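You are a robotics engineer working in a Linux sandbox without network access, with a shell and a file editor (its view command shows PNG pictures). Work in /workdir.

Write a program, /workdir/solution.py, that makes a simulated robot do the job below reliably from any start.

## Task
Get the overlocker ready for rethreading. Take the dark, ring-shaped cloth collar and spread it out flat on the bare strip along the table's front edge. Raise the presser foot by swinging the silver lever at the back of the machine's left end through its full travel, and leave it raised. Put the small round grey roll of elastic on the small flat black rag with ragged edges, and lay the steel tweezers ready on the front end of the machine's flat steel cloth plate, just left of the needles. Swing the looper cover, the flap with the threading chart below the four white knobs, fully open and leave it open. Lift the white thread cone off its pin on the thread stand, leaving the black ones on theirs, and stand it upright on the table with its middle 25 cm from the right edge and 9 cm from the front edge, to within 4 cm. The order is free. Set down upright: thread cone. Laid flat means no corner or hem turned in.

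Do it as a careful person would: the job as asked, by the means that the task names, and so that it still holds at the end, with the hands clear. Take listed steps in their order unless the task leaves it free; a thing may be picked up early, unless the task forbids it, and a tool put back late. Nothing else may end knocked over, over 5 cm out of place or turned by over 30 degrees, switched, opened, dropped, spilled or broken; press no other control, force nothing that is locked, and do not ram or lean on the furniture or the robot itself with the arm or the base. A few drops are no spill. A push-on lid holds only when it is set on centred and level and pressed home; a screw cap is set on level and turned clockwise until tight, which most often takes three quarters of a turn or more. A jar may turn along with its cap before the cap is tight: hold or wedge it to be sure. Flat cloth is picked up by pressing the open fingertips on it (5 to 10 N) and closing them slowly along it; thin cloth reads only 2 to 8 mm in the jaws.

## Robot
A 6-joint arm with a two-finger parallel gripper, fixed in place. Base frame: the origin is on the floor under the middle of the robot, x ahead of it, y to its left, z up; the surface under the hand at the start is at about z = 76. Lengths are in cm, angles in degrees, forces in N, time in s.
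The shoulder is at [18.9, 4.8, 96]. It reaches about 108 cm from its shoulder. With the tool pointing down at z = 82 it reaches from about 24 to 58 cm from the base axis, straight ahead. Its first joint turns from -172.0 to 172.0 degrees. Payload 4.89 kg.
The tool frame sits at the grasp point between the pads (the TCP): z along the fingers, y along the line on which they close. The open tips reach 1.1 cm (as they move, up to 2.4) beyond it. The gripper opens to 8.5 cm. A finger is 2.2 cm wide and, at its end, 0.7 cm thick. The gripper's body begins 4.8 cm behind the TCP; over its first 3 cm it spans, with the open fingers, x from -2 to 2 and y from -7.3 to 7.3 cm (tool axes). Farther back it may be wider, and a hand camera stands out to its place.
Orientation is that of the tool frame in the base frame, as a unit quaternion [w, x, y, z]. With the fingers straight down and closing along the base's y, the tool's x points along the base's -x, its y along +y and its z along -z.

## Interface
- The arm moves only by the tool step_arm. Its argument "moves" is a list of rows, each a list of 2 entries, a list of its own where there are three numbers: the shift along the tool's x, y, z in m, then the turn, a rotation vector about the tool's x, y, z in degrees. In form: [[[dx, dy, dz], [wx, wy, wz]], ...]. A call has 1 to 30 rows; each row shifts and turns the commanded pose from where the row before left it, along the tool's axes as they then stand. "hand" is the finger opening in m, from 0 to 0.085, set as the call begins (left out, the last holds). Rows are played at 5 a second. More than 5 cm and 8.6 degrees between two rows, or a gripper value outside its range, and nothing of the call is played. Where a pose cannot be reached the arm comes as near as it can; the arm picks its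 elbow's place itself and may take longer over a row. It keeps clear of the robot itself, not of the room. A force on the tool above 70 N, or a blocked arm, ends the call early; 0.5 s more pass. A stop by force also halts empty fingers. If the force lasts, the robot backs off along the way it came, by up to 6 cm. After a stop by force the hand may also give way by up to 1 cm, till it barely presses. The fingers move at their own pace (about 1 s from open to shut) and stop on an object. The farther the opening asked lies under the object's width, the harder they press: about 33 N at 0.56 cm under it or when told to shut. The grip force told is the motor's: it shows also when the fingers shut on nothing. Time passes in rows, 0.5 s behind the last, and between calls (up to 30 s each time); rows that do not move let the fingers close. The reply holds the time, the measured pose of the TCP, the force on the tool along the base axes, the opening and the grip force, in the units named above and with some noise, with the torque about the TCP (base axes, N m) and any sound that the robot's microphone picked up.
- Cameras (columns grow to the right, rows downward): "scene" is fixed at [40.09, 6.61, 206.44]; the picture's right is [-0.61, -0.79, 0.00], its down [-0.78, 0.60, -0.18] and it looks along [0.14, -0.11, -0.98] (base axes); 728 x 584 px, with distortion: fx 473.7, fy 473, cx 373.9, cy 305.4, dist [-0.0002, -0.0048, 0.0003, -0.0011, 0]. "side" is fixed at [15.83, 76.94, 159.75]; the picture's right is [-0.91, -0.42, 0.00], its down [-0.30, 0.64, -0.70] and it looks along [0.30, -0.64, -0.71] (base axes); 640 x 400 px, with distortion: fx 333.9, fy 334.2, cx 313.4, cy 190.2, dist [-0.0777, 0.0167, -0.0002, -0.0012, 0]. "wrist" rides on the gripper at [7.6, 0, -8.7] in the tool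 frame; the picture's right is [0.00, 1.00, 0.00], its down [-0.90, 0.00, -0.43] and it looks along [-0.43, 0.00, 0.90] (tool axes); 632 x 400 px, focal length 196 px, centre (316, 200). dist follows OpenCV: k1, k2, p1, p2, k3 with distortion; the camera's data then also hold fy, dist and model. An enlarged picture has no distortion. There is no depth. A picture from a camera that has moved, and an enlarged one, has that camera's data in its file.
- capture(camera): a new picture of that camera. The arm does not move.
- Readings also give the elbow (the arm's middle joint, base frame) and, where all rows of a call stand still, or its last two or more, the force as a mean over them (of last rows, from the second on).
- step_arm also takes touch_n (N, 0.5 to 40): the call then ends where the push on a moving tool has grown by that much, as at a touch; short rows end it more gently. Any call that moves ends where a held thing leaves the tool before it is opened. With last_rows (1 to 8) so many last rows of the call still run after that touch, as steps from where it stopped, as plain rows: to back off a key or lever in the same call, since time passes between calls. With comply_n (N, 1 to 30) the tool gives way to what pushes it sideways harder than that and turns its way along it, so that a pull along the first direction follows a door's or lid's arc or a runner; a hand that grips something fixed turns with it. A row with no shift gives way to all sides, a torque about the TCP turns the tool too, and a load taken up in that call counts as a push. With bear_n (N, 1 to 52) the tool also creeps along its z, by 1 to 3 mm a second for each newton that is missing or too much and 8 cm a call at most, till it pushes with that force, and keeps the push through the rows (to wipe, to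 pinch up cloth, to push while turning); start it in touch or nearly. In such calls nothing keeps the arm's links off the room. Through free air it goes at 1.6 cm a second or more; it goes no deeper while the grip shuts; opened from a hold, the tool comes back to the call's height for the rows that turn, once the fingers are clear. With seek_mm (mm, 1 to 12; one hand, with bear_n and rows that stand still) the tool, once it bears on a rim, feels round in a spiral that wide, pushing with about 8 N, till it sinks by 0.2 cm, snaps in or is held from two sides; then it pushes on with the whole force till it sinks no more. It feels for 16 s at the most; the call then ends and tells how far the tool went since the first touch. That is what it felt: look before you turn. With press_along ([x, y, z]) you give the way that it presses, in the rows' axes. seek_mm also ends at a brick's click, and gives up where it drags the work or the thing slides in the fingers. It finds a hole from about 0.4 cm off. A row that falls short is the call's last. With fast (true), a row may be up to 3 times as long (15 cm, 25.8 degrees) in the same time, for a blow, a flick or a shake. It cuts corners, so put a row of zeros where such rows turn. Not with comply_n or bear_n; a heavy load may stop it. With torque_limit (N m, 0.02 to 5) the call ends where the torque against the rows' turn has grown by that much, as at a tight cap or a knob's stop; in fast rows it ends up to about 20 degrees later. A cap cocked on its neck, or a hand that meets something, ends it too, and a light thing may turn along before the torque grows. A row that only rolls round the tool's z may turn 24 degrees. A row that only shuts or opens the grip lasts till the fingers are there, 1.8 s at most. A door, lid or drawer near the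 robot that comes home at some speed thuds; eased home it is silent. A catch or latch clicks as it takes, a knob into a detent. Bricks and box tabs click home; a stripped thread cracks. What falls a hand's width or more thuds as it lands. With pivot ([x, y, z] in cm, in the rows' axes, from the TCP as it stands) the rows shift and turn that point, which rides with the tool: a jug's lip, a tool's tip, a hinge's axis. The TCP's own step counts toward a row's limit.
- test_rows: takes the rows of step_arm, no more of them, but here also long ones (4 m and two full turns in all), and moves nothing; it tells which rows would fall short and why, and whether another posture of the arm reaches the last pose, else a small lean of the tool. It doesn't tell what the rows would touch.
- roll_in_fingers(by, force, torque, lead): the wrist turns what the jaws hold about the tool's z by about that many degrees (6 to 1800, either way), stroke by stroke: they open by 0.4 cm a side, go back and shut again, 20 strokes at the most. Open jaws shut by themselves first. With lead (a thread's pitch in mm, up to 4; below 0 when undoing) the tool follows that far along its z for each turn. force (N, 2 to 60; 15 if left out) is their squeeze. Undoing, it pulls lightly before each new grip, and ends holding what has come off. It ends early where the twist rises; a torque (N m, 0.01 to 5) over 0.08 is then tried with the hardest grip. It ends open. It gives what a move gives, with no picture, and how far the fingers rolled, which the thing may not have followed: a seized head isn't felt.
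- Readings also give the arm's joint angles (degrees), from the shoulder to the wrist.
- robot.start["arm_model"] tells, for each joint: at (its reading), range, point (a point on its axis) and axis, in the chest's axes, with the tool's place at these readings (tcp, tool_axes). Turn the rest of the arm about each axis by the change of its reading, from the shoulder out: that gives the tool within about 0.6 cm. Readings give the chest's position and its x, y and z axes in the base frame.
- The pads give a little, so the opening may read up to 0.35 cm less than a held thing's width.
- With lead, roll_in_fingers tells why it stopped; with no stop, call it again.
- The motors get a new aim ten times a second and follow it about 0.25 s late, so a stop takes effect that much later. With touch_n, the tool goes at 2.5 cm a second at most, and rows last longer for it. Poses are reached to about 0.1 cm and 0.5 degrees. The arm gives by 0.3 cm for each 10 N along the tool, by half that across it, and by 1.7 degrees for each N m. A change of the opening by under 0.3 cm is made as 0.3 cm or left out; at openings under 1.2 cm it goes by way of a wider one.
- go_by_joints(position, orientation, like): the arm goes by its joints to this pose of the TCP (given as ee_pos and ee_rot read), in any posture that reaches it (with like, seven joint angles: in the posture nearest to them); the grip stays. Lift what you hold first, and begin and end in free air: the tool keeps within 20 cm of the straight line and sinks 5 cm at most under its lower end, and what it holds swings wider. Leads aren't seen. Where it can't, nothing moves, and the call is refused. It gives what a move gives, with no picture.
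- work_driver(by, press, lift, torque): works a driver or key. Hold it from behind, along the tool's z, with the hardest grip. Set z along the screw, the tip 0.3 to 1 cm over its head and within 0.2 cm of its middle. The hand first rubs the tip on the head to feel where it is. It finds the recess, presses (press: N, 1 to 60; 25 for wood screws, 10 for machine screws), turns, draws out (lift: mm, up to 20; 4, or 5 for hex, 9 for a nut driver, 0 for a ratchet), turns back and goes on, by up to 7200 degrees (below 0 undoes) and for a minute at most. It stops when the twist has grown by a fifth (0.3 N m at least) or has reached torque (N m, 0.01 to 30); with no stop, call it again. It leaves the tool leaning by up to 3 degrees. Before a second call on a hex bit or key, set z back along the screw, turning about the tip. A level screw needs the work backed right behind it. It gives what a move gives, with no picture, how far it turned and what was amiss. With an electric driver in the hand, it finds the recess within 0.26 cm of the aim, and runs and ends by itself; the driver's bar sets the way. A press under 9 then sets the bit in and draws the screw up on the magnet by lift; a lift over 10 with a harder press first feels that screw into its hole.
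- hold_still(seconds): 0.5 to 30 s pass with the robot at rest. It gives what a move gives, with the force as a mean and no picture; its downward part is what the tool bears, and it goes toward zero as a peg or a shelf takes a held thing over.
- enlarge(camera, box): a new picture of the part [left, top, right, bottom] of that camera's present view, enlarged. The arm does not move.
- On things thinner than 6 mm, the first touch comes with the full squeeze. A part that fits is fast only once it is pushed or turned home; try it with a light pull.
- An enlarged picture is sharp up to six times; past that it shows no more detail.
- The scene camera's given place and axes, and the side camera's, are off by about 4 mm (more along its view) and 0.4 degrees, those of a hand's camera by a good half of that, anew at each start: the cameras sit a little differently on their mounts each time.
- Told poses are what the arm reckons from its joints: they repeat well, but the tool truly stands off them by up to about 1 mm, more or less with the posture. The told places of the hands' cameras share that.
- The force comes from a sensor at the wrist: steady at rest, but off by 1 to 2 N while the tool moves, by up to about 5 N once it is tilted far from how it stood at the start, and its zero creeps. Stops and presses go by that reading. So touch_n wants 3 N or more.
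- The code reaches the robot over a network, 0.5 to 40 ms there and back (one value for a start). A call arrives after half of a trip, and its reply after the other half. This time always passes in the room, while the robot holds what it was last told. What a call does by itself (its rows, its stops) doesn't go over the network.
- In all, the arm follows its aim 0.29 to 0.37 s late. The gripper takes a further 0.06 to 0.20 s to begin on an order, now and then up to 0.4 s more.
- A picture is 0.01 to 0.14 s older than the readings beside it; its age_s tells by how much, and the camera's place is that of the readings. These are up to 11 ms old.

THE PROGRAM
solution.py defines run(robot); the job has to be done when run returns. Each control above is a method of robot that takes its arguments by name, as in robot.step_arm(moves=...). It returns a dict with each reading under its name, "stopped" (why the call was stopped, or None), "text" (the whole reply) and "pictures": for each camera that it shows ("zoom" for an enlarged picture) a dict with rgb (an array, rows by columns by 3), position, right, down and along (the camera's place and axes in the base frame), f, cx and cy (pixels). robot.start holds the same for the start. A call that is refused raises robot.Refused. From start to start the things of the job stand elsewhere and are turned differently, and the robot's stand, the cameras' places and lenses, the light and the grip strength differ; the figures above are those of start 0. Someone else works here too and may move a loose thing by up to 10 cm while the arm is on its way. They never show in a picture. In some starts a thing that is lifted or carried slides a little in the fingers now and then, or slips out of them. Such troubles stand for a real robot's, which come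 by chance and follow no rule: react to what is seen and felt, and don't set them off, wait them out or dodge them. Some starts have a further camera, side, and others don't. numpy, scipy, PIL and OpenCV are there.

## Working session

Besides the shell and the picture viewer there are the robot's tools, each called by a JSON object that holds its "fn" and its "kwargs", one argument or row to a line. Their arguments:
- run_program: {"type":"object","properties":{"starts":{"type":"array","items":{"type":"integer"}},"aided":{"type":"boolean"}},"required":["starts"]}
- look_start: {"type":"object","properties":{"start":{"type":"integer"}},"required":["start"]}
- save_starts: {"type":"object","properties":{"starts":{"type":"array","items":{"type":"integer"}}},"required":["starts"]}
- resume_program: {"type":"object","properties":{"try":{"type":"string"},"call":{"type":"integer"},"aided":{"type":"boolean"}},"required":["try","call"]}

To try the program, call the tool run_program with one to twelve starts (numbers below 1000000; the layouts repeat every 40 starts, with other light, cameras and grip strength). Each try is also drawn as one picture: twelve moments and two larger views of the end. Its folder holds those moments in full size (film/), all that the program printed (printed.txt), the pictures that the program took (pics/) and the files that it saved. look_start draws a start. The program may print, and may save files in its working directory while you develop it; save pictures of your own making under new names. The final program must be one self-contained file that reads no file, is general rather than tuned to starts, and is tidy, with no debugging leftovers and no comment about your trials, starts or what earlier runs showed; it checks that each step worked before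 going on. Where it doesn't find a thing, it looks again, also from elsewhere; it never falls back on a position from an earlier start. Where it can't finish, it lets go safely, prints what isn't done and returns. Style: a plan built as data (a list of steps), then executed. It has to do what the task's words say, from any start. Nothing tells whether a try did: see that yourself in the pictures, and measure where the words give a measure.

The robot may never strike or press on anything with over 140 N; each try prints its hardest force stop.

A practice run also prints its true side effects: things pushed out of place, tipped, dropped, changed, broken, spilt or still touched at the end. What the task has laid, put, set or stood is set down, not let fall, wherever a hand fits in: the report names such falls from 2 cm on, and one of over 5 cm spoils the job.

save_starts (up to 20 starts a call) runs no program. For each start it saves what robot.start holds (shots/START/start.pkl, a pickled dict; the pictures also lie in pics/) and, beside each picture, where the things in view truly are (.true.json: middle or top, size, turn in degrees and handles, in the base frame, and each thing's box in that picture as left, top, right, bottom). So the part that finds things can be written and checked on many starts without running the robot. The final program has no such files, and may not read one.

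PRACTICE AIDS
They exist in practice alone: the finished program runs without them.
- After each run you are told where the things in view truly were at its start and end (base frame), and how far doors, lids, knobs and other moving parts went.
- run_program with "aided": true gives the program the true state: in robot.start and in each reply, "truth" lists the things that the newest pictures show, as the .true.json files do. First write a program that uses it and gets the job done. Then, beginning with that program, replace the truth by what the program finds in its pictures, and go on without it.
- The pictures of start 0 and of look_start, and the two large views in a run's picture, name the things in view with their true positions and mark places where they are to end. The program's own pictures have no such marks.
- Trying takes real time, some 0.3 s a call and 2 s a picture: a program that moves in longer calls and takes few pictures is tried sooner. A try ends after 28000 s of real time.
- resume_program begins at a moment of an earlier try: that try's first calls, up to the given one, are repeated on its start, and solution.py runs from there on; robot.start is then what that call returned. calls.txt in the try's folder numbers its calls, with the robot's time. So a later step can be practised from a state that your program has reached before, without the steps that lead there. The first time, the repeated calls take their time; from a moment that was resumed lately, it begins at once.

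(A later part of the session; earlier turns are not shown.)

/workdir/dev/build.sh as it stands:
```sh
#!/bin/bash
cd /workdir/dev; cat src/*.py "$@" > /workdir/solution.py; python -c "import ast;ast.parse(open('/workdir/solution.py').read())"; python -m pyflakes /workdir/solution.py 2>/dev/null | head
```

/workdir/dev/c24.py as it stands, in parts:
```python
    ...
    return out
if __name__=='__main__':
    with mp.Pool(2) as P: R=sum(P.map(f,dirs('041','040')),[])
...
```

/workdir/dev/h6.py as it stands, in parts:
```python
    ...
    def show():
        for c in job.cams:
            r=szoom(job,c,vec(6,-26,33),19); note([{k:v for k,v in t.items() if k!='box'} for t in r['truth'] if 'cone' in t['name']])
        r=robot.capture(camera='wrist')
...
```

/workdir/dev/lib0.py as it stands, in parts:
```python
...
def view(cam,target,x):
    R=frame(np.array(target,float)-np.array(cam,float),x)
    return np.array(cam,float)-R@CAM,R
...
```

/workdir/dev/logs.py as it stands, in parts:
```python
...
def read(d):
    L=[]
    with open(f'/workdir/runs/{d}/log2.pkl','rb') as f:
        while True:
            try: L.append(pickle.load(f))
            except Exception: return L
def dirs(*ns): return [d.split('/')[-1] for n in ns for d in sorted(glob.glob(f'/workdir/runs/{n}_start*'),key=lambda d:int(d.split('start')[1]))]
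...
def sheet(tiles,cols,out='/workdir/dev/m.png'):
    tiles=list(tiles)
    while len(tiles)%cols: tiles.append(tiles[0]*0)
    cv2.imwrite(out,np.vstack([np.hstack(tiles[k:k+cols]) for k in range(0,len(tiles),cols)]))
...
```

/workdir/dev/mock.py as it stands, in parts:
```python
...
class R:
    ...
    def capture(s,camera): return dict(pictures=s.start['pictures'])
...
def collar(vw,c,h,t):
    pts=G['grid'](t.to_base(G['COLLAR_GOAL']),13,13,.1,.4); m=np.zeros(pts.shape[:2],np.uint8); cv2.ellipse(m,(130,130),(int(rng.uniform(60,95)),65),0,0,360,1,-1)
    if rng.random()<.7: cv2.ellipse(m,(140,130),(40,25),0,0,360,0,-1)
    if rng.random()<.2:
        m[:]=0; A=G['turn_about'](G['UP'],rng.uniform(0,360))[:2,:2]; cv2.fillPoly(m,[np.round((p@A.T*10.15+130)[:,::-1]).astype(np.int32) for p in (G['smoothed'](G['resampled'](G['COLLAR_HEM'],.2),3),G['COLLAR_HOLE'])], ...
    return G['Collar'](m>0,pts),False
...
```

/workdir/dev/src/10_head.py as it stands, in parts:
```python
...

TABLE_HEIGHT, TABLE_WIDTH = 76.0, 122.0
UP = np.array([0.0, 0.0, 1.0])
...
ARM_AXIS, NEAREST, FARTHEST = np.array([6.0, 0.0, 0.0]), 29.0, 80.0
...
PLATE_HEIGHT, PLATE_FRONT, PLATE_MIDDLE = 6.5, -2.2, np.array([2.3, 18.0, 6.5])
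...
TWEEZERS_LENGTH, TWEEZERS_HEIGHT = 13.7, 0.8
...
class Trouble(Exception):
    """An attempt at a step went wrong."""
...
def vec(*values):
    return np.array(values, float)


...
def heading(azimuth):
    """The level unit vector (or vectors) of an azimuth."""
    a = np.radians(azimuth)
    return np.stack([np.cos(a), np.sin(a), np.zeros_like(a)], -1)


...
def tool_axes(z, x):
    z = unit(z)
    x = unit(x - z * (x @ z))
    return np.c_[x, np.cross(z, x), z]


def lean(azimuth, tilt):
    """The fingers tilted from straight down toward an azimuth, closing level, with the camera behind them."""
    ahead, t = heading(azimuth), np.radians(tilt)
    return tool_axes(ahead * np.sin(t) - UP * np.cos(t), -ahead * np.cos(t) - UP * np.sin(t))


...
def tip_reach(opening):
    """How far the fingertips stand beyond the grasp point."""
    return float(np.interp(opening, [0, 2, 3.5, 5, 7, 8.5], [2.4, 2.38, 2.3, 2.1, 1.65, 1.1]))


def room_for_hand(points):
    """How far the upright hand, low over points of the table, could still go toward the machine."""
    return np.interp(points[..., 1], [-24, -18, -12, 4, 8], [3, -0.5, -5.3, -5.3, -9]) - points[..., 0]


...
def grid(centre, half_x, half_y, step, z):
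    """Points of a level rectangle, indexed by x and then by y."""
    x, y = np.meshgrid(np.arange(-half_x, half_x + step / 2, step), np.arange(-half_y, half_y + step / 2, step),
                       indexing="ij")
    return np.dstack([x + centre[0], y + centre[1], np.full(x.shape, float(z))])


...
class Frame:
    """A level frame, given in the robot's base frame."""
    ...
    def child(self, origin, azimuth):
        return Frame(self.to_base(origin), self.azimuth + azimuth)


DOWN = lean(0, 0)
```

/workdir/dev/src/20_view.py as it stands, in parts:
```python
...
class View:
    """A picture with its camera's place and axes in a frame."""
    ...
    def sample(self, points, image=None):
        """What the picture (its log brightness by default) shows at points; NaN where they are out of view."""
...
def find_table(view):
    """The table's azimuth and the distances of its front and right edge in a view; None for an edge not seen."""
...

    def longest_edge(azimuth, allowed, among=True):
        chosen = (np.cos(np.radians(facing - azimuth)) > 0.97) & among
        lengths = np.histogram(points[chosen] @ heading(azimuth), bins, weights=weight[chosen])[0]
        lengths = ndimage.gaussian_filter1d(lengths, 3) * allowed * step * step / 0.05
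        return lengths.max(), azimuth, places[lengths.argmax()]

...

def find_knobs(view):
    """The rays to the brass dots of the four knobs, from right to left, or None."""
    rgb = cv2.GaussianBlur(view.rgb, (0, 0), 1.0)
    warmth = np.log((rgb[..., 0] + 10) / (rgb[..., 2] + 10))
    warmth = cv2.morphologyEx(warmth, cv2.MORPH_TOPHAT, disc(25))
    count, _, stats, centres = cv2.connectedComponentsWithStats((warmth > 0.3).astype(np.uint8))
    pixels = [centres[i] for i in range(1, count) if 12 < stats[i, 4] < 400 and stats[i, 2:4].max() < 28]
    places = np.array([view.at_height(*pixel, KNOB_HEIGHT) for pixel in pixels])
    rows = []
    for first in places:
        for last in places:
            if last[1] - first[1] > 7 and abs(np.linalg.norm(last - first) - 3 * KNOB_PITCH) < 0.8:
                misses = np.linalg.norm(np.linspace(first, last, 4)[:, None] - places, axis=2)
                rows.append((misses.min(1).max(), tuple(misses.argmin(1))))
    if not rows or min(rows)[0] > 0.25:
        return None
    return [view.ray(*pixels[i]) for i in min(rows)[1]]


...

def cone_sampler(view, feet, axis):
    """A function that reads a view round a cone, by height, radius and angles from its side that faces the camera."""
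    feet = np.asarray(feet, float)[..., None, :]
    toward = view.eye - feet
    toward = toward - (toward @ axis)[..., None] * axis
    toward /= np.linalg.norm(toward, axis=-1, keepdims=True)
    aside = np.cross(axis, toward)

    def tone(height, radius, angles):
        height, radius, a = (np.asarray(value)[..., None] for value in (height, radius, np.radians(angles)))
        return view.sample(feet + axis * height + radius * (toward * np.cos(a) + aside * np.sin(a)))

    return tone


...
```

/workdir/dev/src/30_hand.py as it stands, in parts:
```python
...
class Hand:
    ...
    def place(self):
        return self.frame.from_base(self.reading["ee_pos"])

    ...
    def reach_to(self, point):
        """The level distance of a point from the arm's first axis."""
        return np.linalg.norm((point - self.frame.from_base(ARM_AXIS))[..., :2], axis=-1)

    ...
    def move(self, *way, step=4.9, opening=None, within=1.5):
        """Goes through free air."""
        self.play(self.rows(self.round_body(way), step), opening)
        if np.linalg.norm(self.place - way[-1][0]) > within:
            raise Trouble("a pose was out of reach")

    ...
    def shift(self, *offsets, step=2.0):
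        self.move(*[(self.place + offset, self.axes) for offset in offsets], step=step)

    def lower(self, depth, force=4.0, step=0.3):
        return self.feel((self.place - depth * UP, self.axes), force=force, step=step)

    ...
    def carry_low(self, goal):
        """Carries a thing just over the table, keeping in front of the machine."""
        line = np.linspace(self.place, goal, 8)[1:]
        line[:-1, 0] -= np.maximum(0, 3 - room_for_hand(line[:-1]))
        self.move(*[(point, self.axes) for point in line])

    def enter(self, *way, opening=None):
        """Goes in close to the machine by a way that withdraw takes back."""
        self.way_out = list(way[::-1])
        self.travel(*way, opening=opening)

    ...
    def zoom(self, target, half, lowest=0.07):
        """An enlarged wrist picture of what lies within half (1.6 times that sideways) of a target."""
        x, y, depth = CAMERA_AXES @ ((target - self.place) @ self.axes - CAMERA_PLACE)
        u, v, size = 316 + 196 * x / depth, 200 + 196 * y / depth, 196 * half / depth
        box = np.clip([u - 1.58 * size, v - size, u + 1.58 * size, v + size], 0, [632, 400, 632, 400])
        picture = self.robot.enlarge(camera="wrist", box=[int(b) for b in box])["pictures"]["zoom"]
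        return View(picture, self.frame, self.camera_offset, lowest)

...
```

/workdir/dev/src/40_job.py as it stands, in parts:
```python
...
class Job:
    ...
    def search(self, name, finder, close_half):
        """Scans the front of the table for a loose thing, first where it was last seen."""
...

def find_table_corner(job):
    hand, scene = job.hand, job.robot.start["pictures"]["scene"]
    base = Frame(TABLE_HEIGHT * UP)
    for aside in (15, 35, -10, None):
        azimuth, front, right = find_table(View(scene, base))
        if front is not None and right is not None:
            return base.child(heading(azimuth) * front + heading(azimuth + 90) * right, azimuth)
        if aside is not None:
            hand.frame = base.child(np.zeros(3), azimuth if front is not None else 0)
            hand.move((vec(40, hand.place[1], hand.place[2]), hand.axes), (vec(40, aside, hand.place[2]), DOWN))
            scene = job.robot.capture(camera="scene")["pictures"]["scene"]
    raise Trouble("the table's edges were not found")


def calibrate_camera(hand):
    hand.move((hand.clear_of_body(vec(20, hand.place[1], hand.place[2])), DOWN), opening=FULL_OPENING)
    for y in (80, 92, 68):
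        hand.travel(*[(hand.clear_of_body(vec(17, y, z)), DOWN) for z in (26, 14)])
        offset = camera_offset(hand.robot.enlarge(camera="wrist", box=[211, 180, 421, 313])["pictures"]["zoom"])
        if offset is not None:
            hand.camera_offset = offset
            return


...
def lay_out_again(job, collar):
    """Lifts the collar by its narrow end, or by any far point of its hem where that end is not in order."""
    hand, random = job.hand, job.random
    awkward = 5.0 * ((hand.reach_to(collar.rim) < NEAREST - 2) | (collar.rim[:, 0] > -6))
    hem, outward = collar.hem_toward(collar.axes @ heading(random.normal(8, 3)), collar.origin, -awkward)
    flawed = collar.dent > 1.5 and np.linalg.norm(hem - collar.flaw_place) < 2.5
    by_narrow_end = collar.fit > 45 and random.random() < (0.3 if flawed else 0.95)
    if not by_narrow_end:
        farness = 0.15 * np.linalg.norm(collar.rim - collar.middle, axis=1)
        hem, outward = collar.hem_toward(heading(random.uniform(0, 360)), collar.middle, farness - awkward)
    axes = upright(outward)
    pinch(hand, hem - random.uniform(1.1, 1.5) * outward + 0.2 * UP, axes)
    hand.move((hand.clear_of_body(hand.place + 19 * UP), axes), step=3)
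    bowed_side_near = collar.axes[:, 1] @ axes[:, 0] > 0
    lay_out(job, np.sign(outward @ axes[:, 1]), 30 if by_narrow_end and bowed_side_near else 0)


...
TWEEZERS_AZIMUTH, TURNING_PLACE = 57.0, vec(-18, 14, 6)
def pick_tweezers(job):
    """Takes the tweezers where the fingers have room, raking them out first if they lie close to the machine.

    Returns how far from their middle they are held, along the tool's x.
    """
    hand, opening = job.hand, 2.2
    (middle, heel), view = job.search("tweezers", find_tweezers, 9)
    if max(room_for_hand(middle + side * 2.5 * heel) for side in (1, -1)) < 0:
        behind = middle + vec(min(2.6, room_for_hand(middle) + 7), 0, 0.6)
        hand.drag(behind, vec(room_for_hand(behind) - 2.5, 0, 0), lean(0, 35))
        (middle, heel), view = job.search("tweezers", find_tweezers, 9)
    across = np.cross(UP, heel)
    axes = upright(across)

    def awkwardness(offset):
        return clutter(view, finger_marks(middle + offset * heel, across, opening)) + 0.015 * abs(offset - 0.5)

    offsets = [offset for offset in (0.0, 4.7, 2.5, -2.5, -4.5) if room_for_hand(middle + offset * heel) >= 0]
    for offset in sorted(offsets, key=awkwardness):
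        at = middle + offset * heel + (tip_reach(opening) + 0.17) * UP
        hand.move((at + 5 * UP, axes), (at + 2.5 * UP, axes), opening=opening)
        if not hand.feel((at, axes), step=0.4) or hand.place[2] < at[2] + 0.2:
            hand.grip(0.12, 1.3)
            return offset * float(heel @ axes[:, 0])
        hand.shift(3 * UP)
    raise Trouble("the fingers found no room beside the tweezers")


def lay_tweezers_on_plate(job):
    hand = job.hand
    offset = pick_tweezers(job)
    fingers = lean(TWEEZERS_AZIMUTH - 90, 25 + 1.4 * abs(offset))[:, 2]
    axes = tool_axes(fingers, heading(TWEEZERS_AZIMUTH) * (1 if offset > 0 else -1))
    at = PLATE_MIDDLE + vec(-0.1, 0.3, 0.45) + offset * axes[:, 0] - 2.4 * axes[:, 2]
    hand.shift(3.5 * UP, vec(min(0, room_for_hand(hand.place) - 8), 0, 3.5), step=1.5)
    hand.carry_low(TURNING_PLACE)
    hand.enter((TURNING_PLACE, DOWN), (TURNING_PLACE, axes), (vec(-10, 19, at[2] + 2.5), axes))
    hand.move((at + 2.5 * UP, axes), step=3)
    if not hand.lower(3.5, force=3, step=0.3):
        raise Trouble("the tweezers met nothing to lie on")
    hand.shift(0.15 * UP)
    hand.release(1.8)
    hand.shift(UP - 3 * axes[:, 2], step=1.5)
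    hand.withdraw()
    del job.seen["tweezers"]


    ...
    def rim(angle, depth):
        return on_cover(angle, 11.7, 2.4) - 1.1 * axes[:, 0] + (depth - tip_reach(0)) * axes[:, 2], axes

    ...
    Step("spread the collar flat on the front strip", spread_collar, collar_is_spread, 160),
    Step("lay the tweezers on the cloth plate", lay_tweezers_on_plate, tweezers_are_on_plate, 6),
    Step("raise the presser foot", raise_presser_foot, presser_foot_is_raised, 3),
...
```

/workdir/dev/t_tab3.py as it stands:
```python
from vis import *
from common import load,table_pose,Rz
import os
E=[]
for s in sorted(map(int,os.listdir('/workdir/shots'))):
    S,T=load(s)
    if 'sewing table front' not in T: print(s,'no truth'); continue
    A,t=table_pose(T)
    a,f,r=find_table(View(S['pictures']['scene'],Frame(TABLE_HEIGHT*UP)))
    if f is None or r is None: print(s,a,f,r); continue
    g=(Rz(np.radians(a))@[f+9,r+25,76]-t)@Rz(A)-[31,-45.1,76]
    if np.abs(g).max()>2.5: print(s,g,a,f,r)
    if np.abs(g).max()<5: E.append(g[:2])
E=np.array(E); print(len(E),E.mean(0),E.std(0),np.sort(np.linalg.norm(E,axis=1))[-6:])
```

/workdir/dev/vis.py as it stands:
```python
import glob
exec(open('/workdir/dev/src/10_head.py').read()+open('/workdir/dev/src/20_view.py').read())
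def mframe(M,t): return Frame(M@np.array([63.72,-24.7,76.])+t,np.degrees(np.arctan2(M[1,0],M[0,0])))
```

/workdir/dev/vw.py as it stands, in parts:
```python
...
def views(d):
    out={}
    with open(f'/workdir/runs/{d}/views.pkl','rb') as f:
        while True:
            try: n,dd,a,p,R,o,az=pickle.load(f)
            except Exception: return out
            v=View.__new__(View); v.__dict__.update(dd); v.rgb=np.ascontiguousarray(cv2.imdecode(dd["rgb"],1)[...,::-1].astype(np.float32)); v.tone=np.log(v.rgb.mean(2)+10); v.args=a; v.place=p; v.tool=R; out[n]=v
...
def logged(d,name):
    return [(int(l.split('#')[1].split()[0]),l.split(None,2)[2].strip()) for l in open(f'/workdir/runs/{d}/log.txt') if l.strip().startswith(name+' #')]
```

```bash
cd /workdir/dev; cat > t_held.py <<'E'
from vw import *
D=[]
for d in dirs('056'):
    V=views(d)
    for n,s in logged(d,'HELD'):
        o,h,op=map(float,s.split()); D.append((d,n,o,h,op,V[n]))
def strip(v):
    x,y=np.meshgrid(np.arange(0,12.5,0.04),np.arange(-1.3,1.3,0.04),indexing='ij')
    P=v.place+np.dstack([x,y,np.full(x.shape,2.15)])@v.tool.T
    return P
if __name__=='__main__':
    T=[]
    for d,n,o,h,op,v in D:
        P=strip(v); im=np.dstack([np.nan_to_num(v.sample(P,v.rgb[...,k])) for k in (2,1,0)]).astype(np.uint8)[::-1].copy()
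        r=int((12.5-(6.85-o))/0.04); cv2.line(im,(0,r),(12,r),(0,0,255))
        cv2.putText(im,'%s %s'%(d[-3:],'H' if h>0 else 'T'),(0,10),0,0.35,(0,0,255)); cv2.putText(im,'%.2f'%op,(0,22),0,0.35,(0,0,255)); T.append(im)
    sheet(T,19)
E
python t_held.py; for d in ../runs/056_*; do grep -B9 "left the tool" $d/log.txt | grep -E "op 0|find_tw" | cut -c1-150 | tail -8; echo; done | head -50
```

```text
      play 4 0.0  [-19.59  16.17   2.51] F [-0.3, -1.0, -0.3] op 0.36 t 187.8 
      play 3 None  [-19.64  16.18   5.97] F [0.0, -1.1, -0.3] op 0.0 t 189.1 stopped in row 3: the held thing left the tool; the commanded pose is 
    find_tweezers #29 (array([-18.6 ,   5.28,   0.  ]), array([-0.18, -0.98,  0.  ]))
      play 4 0.0  [-19.46   0.62   2.58] F [-0.3, -0.9, 0.0] op 0.36 t 236.8 
      play 3 None  [-19.46   0.63   6.02] F [0.2, -0.9, -0.8] op 0.36 t 238.1 
      play 7 None  [-18.03  14.     5.99] F [-0.4, -1.0, -0.3] op 0.36 t 240.2 
      play 10 None  [-18.04  14.     5.96] F [-0.1, -1.0, -0.1] op 0.36 t 242.9 
      play 15 None  [-18.03  11.91   5.98] F [-0.4, -0.2, -0.5] op 0.0 t 244.6 stopped in row 6: the held thing left the tool; the commanded pose is 


      play 4 0.0  [-7.5   1.88  2.5 ] F [-0.2, -0.2, -0.3] op 0.29 t 67.2 
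      play 7 None  [-13.29   1.85   6.06] F [0.1, 0.0, -0.2] op 0.0 t 69.5 stopped in row 7: the held thing left the tool; the commanded pose is 
    find_tweezers #29 (array([-16.57,   5.68,   0.  ]), array([-0.5 ,  0.87,  0.  ]))
      play 4 0.0  [-15.34   3.48   2.5 ] F [-0.1, 0.5, 0.3] op 0.56 t 234.7 
      play 3 None  [-15.35   3.53   6.  ] F [0.2, 1.2, -1.0] op 0.56 t 236.0 
      play 7 None  [-18.04  13.97   5.97] F [0.3, 0.5, 0.4] op 0.56 t 238.1 
      play 8 None  [-17.98  14.03   5.94] F [-0.1, 0.3, 0.1] op 0.56 t 240.4 
      play 15 None  [-17.98  10.64   6.01] F [-0.2, 0.5, 0.3] op 0.0 t 242.8 stopped in row 9: the held thing left the tool; the commanded pose is 

    find_tweezers #8 (array([-10.98,  -6.42,   0.  ]), array([0.44, 0.9 , 0.  ]))
    find_tweezers #9 (array([-11.  ,  -6.49,   0.  ]), array([0.44, 0.9 , 0.  ]))
      play 4 0.0  [-8.9  -2.24  2.51] F [0.2, -0.3, -0.6] op 0.33 t 42.7 
      play 6 None  [-13.36  -2.24   6.04] F [0.5, -0.3, -0.5] op 0.33 t 44.5 
      play 7 None  [-17.01  10.58   5.91] F [0.5, -0.6, 0.1] op 0.0 t 46.1 stopped in row 6: the held thing left the tool; the commanded pose is 

    find_tweezers #16 (array([-20.48,   4.36,   0.  ]), array([-0.51, -0.86,  0.  ]))
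    find_tweezers #17 (array([-20.5 ,   4.33,   0.  ]), array([-0.51, -0.86,  0.  ]))
      play 4 0.0  [-23.27  -0.53   2.46] F [0.2, 0.2, 0.8] op 0.29 t 118.4 
      play 3 None  [-23.3   -0.51   5.99] F [0.4, 0.3, -0.3] op 0.0 t 119.8 stopped in row 3: the held thing left the tool; the commanded pose is 
```

View /workdir/dev/m.png

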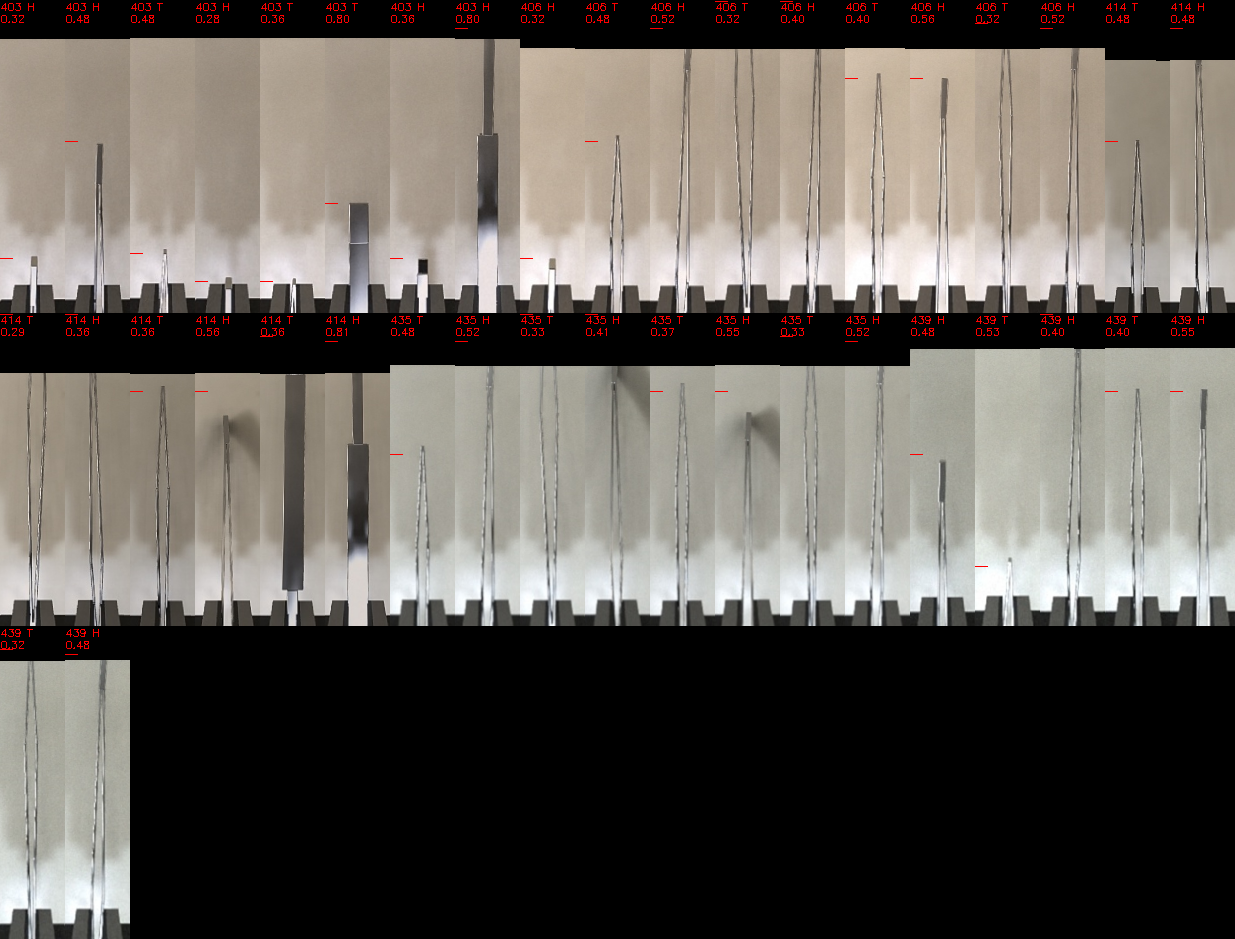

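```bash
cd /workdir/dev; cat > t_held2.py <<'E'
from t_held import *
for sig in ((3,1.5),(3,2.2)):
  out=[];ins=[];bg=[]
  for d,n,o,h,op,v in D:
    P=grid((5.7,0),4.5,0.8,0.04,2.15)
    tone=v.sample(v.place+P@v.tool.T); nan=np.isnan(tone).any()
    tone=np.where(np.isnan(tone),np.nanmedian(tone),tone)
    s=np.abs(ndimage.gaussian_filter(tone,sig,order=(0,2))).max(1)*sig[1]**2
    x=P[:,0,0]; e=6.85-o
    th=0.02
    end=x[np.argmax(np.cumsum(np.minimum(s/th,2)-1))]
    i=s[x<min(e,end)-0.3]; b=s[x>max(e,end)+0.3]
    out.append('%s %5.1f %5.1f in %.3f bg %.3f%s'%(d[-3:],e,end,np.percentile(i,10) if len(i) else np.nan,b.max() if len(b) else np.nan,'*' if nan else ' '))
  for k in range(0,len(out),4): print(' | '.join(out[k:k+4]))
  print()
E
python t_held2.py
```

```text
403   2.1   2.4 in 0.124 bg 0.018  | 403   6.8   6.9 in 0.184 bg 0.008  | 403   2.3   2.7 in 0.051 bg 0.018  | 403   1.2   1.6 in nan bg 0.016 
403   1.2   1.5 in nan bg 0.016  | 403   4.3   4.5 in 0.155 bg 0.009  | 403   2.1   2.3 in 0.108 bg 0.016  | 403  11.3  10.2 in 0.076 bg nan 
406   2.1   2.3 in 0.122 bg 0.019  | 406   6.8   7.2 in 0.141 bg 0.006  | 406  11.4  10.2 in 0.122 bg nan  | 406  12.4  10.2 in 0.141 bg nan 
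406  12.4  10.2 in 0.144 bg nan  | 406   9.3   9.7 in 0.147 bg 0.004  | 406   9.3   9.5 in 0.114 bg 0.004  | 406  11.6  10.2 in 0.148 bg nan 
406  11.3  10.2 in 0.121 bg nan  | 414   6.8   7.0 in 0.116 bg 0.005* | 414  11.3  10.2 in 0.120 bg nan* | 414  12.4  10.2 in 0.149 bg nan*
414  12.4  10.2 in 0.152 bg nan* | 414   9.3   9.7 in 0.132 bg 0.002* | 414   9.3   8.5 in 0.066 bg 0.003* | 414  11.6  10.2 in 0.116 bg nan*
414  11.4  10.2 in 0.127 bg nan* | 435   6.8   7.3 in 0.086 bg 0.006  | 435  11.3  10.2 in 0.055 bg nan  | 435  12.4  10.2 in 0.070 bg nan 
435  12.4  10.2 in 0.040 bg nan  | 435   9.3   9.8 in 0.076 bg 0.005  | 435   9.3   8.6 in 0.033 bg 0.004  | 435  11.6  10.2 in 0.081 bg nan 
435  11.3  10.2 in 0.072 bg nan  | 439   6.8   6.7 in 0.061 bg 0.011  | 439   2.3   2.8 in 0.030 bg 0.017  | 439  12.4  10.2 in 0.101 bg nan 
439   9.3   9.6 in 0.099 bg 0.005  | 439   9.3   9.6 in 0.062 bg 0.009  | 439  11.6  10.2 in 0.107 bg nan  | 439  11.3  10.2 in 0.090 bg nan 

403   2.1   2.4 in 0.100 bg 0.024  | 403   6.8   6.9 in 0.093 bg 0.009  | 403   2.3   4.1 in 0.045 bg 0.011  | 403   1.2   2.2 in nan bg 0.020 
403   1.2   1.5 in nan bg 0.021  | 403   4.3   4.5 in 0.163 bg 0.009  | 403   2.1   3.4 in 0.108 bg 0.011  | 403  11.3  10.2 in 0.060 bg nan 
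406   2.1   3.5 in 0.115 bg 0.007  | 406   6.8   7.2 in 0.083 bg 0.007  | 406  11.4  10.2 in 0.098 bg nan  | 406  12.4  10.2 in 0.118 bg nan 
406  12.4  10.2 in 0.107 bg nan  | 406   9.3   9.7 in 0.109 bg 0.004  | 406   9.3   9.5 in 0.081 bg 0.005  | 406  11.6  10.2 in 0.115 bg nan 
406  11.3  10.2 in 0.079 bg nan  | 414   6.8   7.0 in 0.102 bg 0.006* | 414  11.3  10.2 in 0.083 bg nan* | 414  12.4  10.2 in 0.120 bg nan*
414  12.4  10.2 in 0.104 bg nan* | 414   9.3   9.7 in 0.108 bg 0.003* | 414   9.3   8.5 in 0.059 bg 0.003* | 414  11.6  10.2 in 0.118 bg nan*
414  11.4  10.2 in 0.095 bg nan* | 435   6.8   7.3 in 0.064 bg 0.006  | 435  11.3  10.2 in 0.058 bg nan  | 435  12.4  10.2 in 0.060 bg nan 
435  12.4  10.2 in 0.040 bg nan  | 435   9.3   9.8 in 0.057 bg 0.005  | 435   9.3   8.7 in 0.029 bg 0.005  | 435  11.6  10.2 in 0.063 bg nan 
435  11.3  10.2 in 0.053 bg nan  | 439   6.8   6.8 in 0.048 bg 0.008  | 439   2.3   3.9 in 0.025 bg 0.015  | 439  12.4  10.2 in 0.070 bg nan 
439   9.3   9.6 in 0.075 bg 0.005  | 439   9.3   9.6 in 0.050 bg 0.006  | 439  11.6  10.2 in 0.076 bg nan  | 439  11.3  10.2 in 0.064 bg nan 
```

```bash
cd /workdir/dev; python - <<'E'
import re
p='src/20_view.py'; s=open(p).read()
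old=s[s.index('    def longest_edge(azimuth, allowed'):s.index('def find_knobs')]
new='''    def faces(azimuth):
        return np.cos(np.radians(facing - azimuth)) > 0.97

    def longest_edge(azimuth, allowed, among=True):
        chosen = faces(azimuth) & among
        lengths = np.histogram(points[chosen] @ heading(azimuth), bins, weights=weight[chosen])[0]
        lengths = ndimage.gaussian_filter1d(lengths, 3) * allowed * step * step / 0.05
        return lengths.max(), azimuth, places[lengths.argmax()]

    near = (places > 8) & (places < 45)
    azimuth = max(longest_edge(a, near) for a in np.arange(-80.0, 80.0))[1]
    length, azimuth, front = max(longest_edge(azimuth + a, near) for a in np.arange(-1, 1, 0.05))
    depth = points @ heading(azimuth) - front

    # The right edge lies where a table of the known width takes in nearly all that shows of the front edge.
    along = np.sort(points[faces(azimuth) & (np.abs(depth) < 0.6)] @ heading(azimuth + 90))
    taken_in = np.searchsorted(along, places + TABLE_WIDTH) - np.searchsorted(along, places)
    side_length, _, right = longest_edge(azimuth + 90, taken_in > 0.9 * taken_in.max(), (depth > 1) & (depth < 45))
    return azimuth, front if length > 30 else None, right - EDGE_ROUNDING if side_length > 18 else None


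'''
s=s.replace(old,new)
s=s.replace('''def cone_sampler(view''','''def find_tweezers_end(view, place, axes):
    """How far the tweezers stick out of the shut fingers toward the camera; None where their end does not show."""
    points = grid((5.6, 0), 4.4, 0.8, 0.04, tip_reach(0) - 0.25)
    tone = view.sample(place + points @ axes.T)
    lines = np.abs(ndimage.gaussian_filter(tone, (3, 1.5), order=(0, 2))).max(1)
    end = points[np.argmax(np.nancumsum(np.minimum(lines / 0.011, 2) - 1)), 0, 0] - 0.3
    return end if 1.5 < end < 9.5 else None


def cone_sampler(view''')
open(p,'w').write(s)
p='src/10_head.py'; s=open(p).read()
s=s.replace('TABLE_HEIGHT, TABLE_WIDTH = 76.0, 122.0','TABLE_HEIGHT, TABLE_WIDTH, EDGE_ROUNDING = 76.0, 122.0, 0.6')
open(p,'w').write(s)

p='src/40_job.py'; s=open(p).read()
old=s[s.index('def find_table_corner'):s.index('def calibrate_camera')]
new='''def find_table_corner(job):
    """Finds the table's front right corner from above, moving the arm aside while it hides an edge."""
    hand, base = job.hand, Frame(TABLE_HEIGHT * UP)
    for aside in (15, 35, -10, None):
        azimuth, front, right = find_table(View(job.robot.capture(camera="scene")["pictures"]["scene"], base))
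        if front is not None and right is not None:
            return base.child(heading(azimuth) * front + heading(azimuth + 90) * right, azimuth)
        if aside is not None:
            hand.frame = base.child(np.zeros(3), azimuth if front is not None else 0)
            hand.move((vec(40, hand.place[1], hand.place[2]), hand.axes), (vec(40, aside, hand.place[2]), DOWN))
    raise Trouble("the table's edges were not found")


'''
s=s.replace(old,new)
s=s.replace('''    awkward = 5.0 * ((hand.reach_to(collar.rim) < NEAREST - 2) | (collar.rim[:, 0] > -6))
''','''    inner = collar.rim - 1.3 * collar.normals
    awkward = 5.0 * ((hand.reach_to(inner) < NEAREST - 1.5) | (inner[:, 0] > -7))
''')
s=s.replace('''    """Takes the tweezers where the fingers have room, raking them out first if they lie close to the machine.

    Returns how far from their middle they are held, along the tool's x.
    """
    hand, opening = job.hand, 2.2
    (middle, heel), view = job.search("tweezers", find_tweezers, 9)
''','''    """Takes the tweezers where the fingers have room, raking them out first if they lie close to the machine."""
    hand, opening = job.hand, 2.2
    (middle, heel), view = job.search("tweezers", find_tweezers, 9)
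    if "cover" in job.settled and room_for_hand(middle) < 10:
        raise Trouble("no tweezers to be seen clear of the open cover")
''')
s=s.replace('''            return offset * float(heel @ axes[:, 0])
''','''            return
''')
old=s[s.index('def lay_tweezers_on_plate'):s.index('    hand.move((at + 2.5 * UP, axes), step=3)\n    if not hand.lower(3.5')]
new='''def grip_on_tweezers(job):
    """Brings the tweezers over bare table and sees how far from their middle they are held, along the tool's x."""
    hand = job.hand
    hand.shift(3.5 * UP, vec(min(0, room_for_hand(hand.place) - 8), 0, 3.5), step=1.5)
    hand.carry_low(TURNING_PLACE)
    hand.move((TURNING_PLACE, DOWN))
    job.seen["tweezers"] = TURNING_PLACE * [1, 1, 0]
    end = find_tweezers_end(hand.zoom(hand.place + hand.axes @ vec(7, 0, 2), 7), hand.place, hand.axes)
    if end is None:
        raise Trouble("the tweezers are held by an end, so they are laid down to be taken anew")
    return TWEEZERS_LENGTH / 2 - end


def lay_tweezers_on_plate(job):
    hand = job.hand
    pick_tweezers(job)
    offset = grip_on_tweezers(job)
    fingers = lean(TWEEZERS_AZIMUTH - 90, 25 + 1.4 * abs(offset))[:, 2]
    axes = tool_axes(fingers, heading(TWEEZERS_AZIMUTH) * (1 if offset > -1 else -1))
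    at = PLATE_MIDDLE + vec(-0.1, 0.3, 0.45) + offset * axes[:, 0] - 2.4 * axes[:, 2]
    hand.enter((TURNING_PLACE, DOWN), (TURNING_PLACE, axes), (vec(-10, 19, at[2] + 2.5), axes))
'''
print(old)
s=s.replace(old,new)
s=s.replace('tweezers_are_on_plate, 6)','tweezers_are_on_plate, 8)')
open(p,'w').write(s)
E
python t_tab3.py; grep -n "offset" k*.py | head
```

```text
def lay_tweezers_on_plate(job):
    hand = job.hand
    offset = pick_tweezers(job)
    fingers = lean(TWEEZERS_AZIMUTH - 90, 25 + 1.4 * abs(offset))[:, 2]
    axes = tool_axes(fingers, heading(TWEEZERS_AZIMUTH) * (1 if offset > 0 else -1))
    at = PLATE_MIDDLE + vec(-0.1, 0.3, 0.45) + offset * axes[:, 0] - 2.4 * axes[:, 2]
    hand.shift(3.5 * UP, vec(min(0, room_for_hand(hand.place) - 8), 0, 3.5), step=1.5)
    hand.carry_low(TURNING_PLACE)
    hand.enter((TURNING_PLACE, DOWN), (TURNING_PLACE, axes), (vec(-10, 19, at[2] + 2.5), axes))

9 -0.24999999999999933 21.3499999999914 None
30 -0.049999999999999156 22.04999999999136 None
33 0.15000000000000102 22.549999999991332 None
36 8.881784197001252e-16 21.849999999991372 None
37 0.05000000000000093 21.949999999991366 None
47 [0.01273406 0.08497121] [0.50438007 0.73116164] [1.29811655 1.32487958 1.48020259 1.49871231 1.6507574  1.86903374]
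keep_h3.py:138:    def __init__(self, picture, frame, offset=(0.0, 0.0, 0.0), lowest=np.inf):
keep_h3.py:140:        self.eye = frame.from_base(np.asarray(picture["position"], float) + np.asarray(offset) @ axes)
keep_h3.py:180:def camera_offset(picture):
keep_h3.py:198:    offset = vec(-np.mean(inner) * depth, edge_slope * edge_depth - np.mean(top) * (edge_depth - along), along)
keep_h3.py:199:    return offset if abs(top[0] - top[1]) < 0.015 and np.all(np.abs(offset) < [1.0, 1.0, 1.8]) else None
keep_h3.py:446:        self.camera_offset = np.zeros(3)
keep_h3.py:504:    def shift(self, *offsets, step=2.0):
keep_h3.py:505:        self.move(*[(self.place + offset, self.axes) for offset in offsets], step=step)
keep_h3.py:564:        return View(picture, self.frame, self.camera_offset, lowest)
keep_h3.py:645:        offset = camera_offset(hand.robot.enlarge(camera="wrist", box=[211, 180, 421, 313])["pictures"]["zoom"])
```

{"fn": "save_starts", "kwargs": {
  "starts": [1000,1001,1002,1003,1004,1005,1006,1007,1008,1009,1010,1011,1012,1013,1014,1015,1016,1017,1018,1019]
}}

```text
shots/1000: start.pkl, pics/000_scene.true.json, pics/000_wrist.true.json, pics/000_side.true.json
shots/1001: start.pkl, pics/000_scene.true.json, pics/000_wrist.true.json, pics/000_side.true.json
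shots/1002: start.pkl, pics/000_scene.true.json, pics/000_wrist.true.json, pics/000_side.true.json
shots/1003: start.pkl, pics/000_scene.true.json, pics/000_wrist.true.json, pics/000_side.true.json
shots/1004: start.pkl, pics/000_scene.true.json, pics/000_wrist.true.json, pics/000_side.true.json
shots/1005: start.pkl, pics/000_scene.true.json, pics/000_wrist.true.json, pics/000_side.true.json
shots/1006: start.pkl, pics/000_scene.true.json, pics/000_wrist.true.json, pics/000_side.true.json
shots/1007: start.pkl, pics/000_scene.true.json, pics/000_wrist.true.json, pics/000_side.true.json
shots/1008: start.pkl, pics/000_scene.true.json, pics/000_wrist.true.json, pics/000_side.true.json
shots/1009: start.pkl, pics/000_scene.true.json, pics/000_wrist.true.json, pics/000_side.true.json
shots/1010: start.pkl, pics/000_scene.true.json, pics/000_wrist.true.json, pics/000_side.true.json
shots/1011: start.pkl, pics/000_scene.true.json, pics/000_wrist.true.json, pics/000_side.true.json
shots/1012: start.pkl, pics/000_scene.true.json, pics/000_wrist.true.json, pics/000_side.true.json
shots/1013: start.pkl, pics/000_scene.true.json, pics/000_wrist.true.json, pics/000_side.true.json
shots/1014: start.pkl, pics/000_scene.true.json, pics/000_wrist.true.json, pics/000_side.true.json
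shots/1015: start.pkl, pics/000_scene.true.json, pics/000_wrist.true.json, pics/000_side.true.json
shots/1016: start.pkl, pics/000_scene.true.json, pics/000_wrist.true.json, pics/000_side.true.json
shots/1017: start.pkl, pics/000_scene.true.json, pics/000_wrist.true.json, pics/000_side.true.json
shots/1018: start.pkl, pics/000_scene.true.json, pics/000_wrist.true.json, pics/000_side.true.json
shots/1019: start.pkl, pics/000_scene.true.json, pics/000_wrist.true.json, pics/000_side.true.json
```

{"fn": "save_starts", "kwargs": {
  "starts": [1020,1021,1022,1023,1024,1025,1026,1027,1028,1029,1030,1031,1032,1033,1034,1035,1036,1037,1038,1039]
}}

```text
shots/1020: start.pkl, pics/000_scene.true.json, pics/000_wrist.true.json, pics/000_side.true.json
shots/1021: start.pkl, pics/000_scene.true.json, pics/000_wrist.true.json, pics/000_side.true.json
shots/1022: start.pkl, pics/000_scene.true.json, pics/000_wrist.true.json, pics/000_side.true.json
shots/1023: start.pkl, pics/000_scene.true.json, pics/000_wrist.true.json, pics/000_side.true.json
shots/1024: start.pkl, pics/000_scene.true.json, pics/000_wrist.true.json, pics/000_side.true.json
shots/1025: start.pkl, pics/000_scene.true.json, pics/000_wrist.true.json, pics/000_side.true.json
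shots/1026: start.pkl, pics/000_scene.true.json, pics/000_wrist.true.json, pics/000_side.true.json
shots/1027: start.pkl, pics/000_scene.true.json, pics/000_wrist.true.json, pics/000_side.true.json
shots/1028: start.pkl, pics/000_scene.true.json, pics/000_wrist.true.json, pics/000_side.true.json
shots/1029: start.pkl, pics/000_scene.true.json, pics/000_wrist.true.json, pics/000_side.true.json
shots/1030: start.pkl, pics/000_scene.true.json, pics/000_wrist.true.json, pics/000_side.true.json
shots/1031: start.pkl, pics/000_scene.true.json, pics/000_wrist.true.json, pics/000_side.true.json
shots/1032: start.pkl, pics/000_scene.true.json, pics/000_wrist.true.json, pics/000_side.true.json
shots/1033: start.pkl, pics/000_scene.true.json, pics/000_wrist.true.json, pics/000_side.true.json
shots/1034: start.pkl, pics/000_scene.true.json, pics/000_wrist.true.json, pics/000_side.true.json
shots/1035: start.pkl, pics/000_scene.true.json, pics/000_wrist.true.json, pics/000_side.true.json
shots/1036: start.pkl, pics/000_scene.true.json, pics/000_wrist.true.json, pics/000_side.true.json
shots/1037: start.pkl, pics/000_scene.true.json, pics/000_wrist.true.json, pics/000_side.true.json
shots/1038: start.pkl, pics/000_scene.true.json, pics/000_wrist.true.json, pics/000_side.true.json
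shots/1039: start.pkl, pics/000_scene.true.json, pics/000_wrist.true.json, pics/000_side.true.json
```

{"fn": "save_starts", "kwargs": {
  "starts": [1043,1044,1083,1084,1123,1124,1052,1060,1092,1100,1132,1140,1075,1115,1155,1046,1047,1074,1079,1049]
}}

```text
shots/1043: start.pkl, pics/000_scene.true.json, pics/000_wrist.true.json, pics/000_side.true.json
shots/1044: start.pkl, pics/000_scene.true.json, pics/000_wrist.true.json, pics/000_side.true.json
shots/1083: start.pkl, pics/000_scene.true.json, pics/000_wrist.true.json, pics/000_side.true.json
shots/1084: start.pkl, pics/000_scene.true.json, pics/000_wrist.true.json, pics/000_side.true.json
shots/1123: start.pkl, pics/000_scene.true.json, pics/000_wrist.true.json, pics/000_side.true.json
shots/1124: start.pkl, pics/000_scene.true.json, pics/000_wrist.true.json, pics/000_side.true.json
shots/1052: start.pkl, pics/000_scene.true.json, pics/000_wrist.true.json, pics/000_side.true.json
shots/1060: start.pkl, pics/000_scene.true.json, pics/000_wrist.true.json, pics/000_side.true.json
shots/1092: start.pkl, pics/000_scene.true.json, pics/000_wrist.true.json, pics/000_side.true.json
shots/1100: start.pkl, pics/000_scene.true.json, pics/000_wrist.true.json, pics/000_side.true.json
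shots/1132: start.pkl, pics/000_scene.true.json, pics/000_wrist.true.json, pics/000_side.true.json
shots/1140: start.pkl, pics/000_scene.true.json, pics/000_wrist.true.json, pics/000_side.true.json
shots/1075: start.pkl, pics/000_scene.true.json, pics/000_wrist.true.json, pics/000_side.true.json
shots/1115: start.pkl, pics/000_scene.true.json, pics/000_wrist.true.json, pics/000_side.true.json
shots/1155: start.pkl, pics/000_scene.true.json, pics/000_wrist.true.json, pics/000_side.true.json
shots/1046: start.pkl, pics/000_scene.true.json, pics/000_wrist.true.json, pics/000_side.true.json
shots/1047: start.pkl, pics/000_scene.true.json, pics/000_wrist.true.json, pics/000_side.true.json
shots/1074: start.pkl, pics/000_scene.true.json, pics/000_wrist.true.json, pics/000_side.true.json
shots/1079: start.pkl, pics/000_scene.true.json, pics/000_wrist.true.json, pics/000_side.true.json
shots/1049: start.pkl, pics/000_scene.true.json, pics/000_wrist.true.json, pics/000_side.true.json
```

```bash
cd /workdir/dev; python - <<'E'
p='src/40_job.py'; s=open(p).read()
s=s.replace("(1 if offset > -1 else -1)","(1 if offset > 1 else -1)")
s=s.replace('''    end = find_tweezers_end(hand.zoom(hand.place + hand.axes @ vec(7, 0, 2), 7), hand.place, hand.axes)
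''','''    view = hand.zoom(hand.place + hand.axes @ vec(7, 0, 2), 7, lowest=np.inf)
    end = find_tweezers_end(view, hand.place, hand.axes)
''')
open(p,'w').write(s)
E
python t_tab3.py; cat > t_held3.py <<'E'
from t_held import *
print([(round(6.85-o,1), (lambda e: e and round(e,1))(find_tweezers_end(v,v.place,v.tool))) for d,n,o,h,op,v in D])
E
python t_held3.py | sed 's/np.float64//g'
```

```text
9 -0.24999999999999933 21.3499999999914 None
30 -0.049999999999999156 22.04999999999136 None
33 0.15000000000000102 22.549999999991332 None
36 8.881784197001252e-16 21.849999999991372 None
37 0.05000000000000093 21.949999999991366 None
1003 41.1 None None
1008 0.5500000000000005 22.24999999999135 None
1010 0.10000000000000098 22.94999999999131 None
1015 0.10000000000000098 20.64999999999144 None
1025 0.15000000000000102 23.949999999991253 None
1027 -0.3499999999999994 22.649999999991326 None
1034 -0.0999999999999992 27.049999999991076 None
1039 -0.049999999999999156 26.549999999991105 None
1060 -0.2999999999999994 22.649999999991326 None
1084 44.75 22.74999999999132 None
97 [0.05797551 0.17021047] [0.52886103 0.73034042] [1.58414502 1.63989144 1.6507574  1.86903374 1.93097761 2.03592731]
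[(2.1, (2.1)), (6.8, (6.6)), (2.3, (2.4)), (1.2, None), (1.2, None), (4.3, (4.2)), (2.1, (2.0)), (11.3, None), (2.1, (2.0)), (6.8, (6.9)), (11.4, None), (12.4, None), (12.4, None), (9.3, (9.4)), (9.3, (9.2)), (11.6, None), (11.3, None), (6.8, (6.7)), (11.3, None), (12.4, None), (12.4, None), (9.3, (9.4)), (9.3, (8.2)), (11.6, None), (11.4, None), (6.8, (7.0)), (11.3, None), (12.4, None), (12.4, None), (9.3, (9.5)), (9.3, (8.3)), (11.6, None), (11.3, None), (6.8, (6.4)), (2.3, (2.5)), (12.4, None), (9.3, (9.3)), (9.3, (9.2)), (11.6, None), (11.3, None)]
```

```bash
cd /workdir/dev; ./build.sh; awk 'length>120' ../solution.py; python mock.py 1 2>&1 | tail -3
```

```text
lay the tweezers on the cloth plate: Trouble('the tweezers are held by an end, so they are laid down to be taken anew')
Not done: raise the presser foot; open the looper cover
calls 315
```

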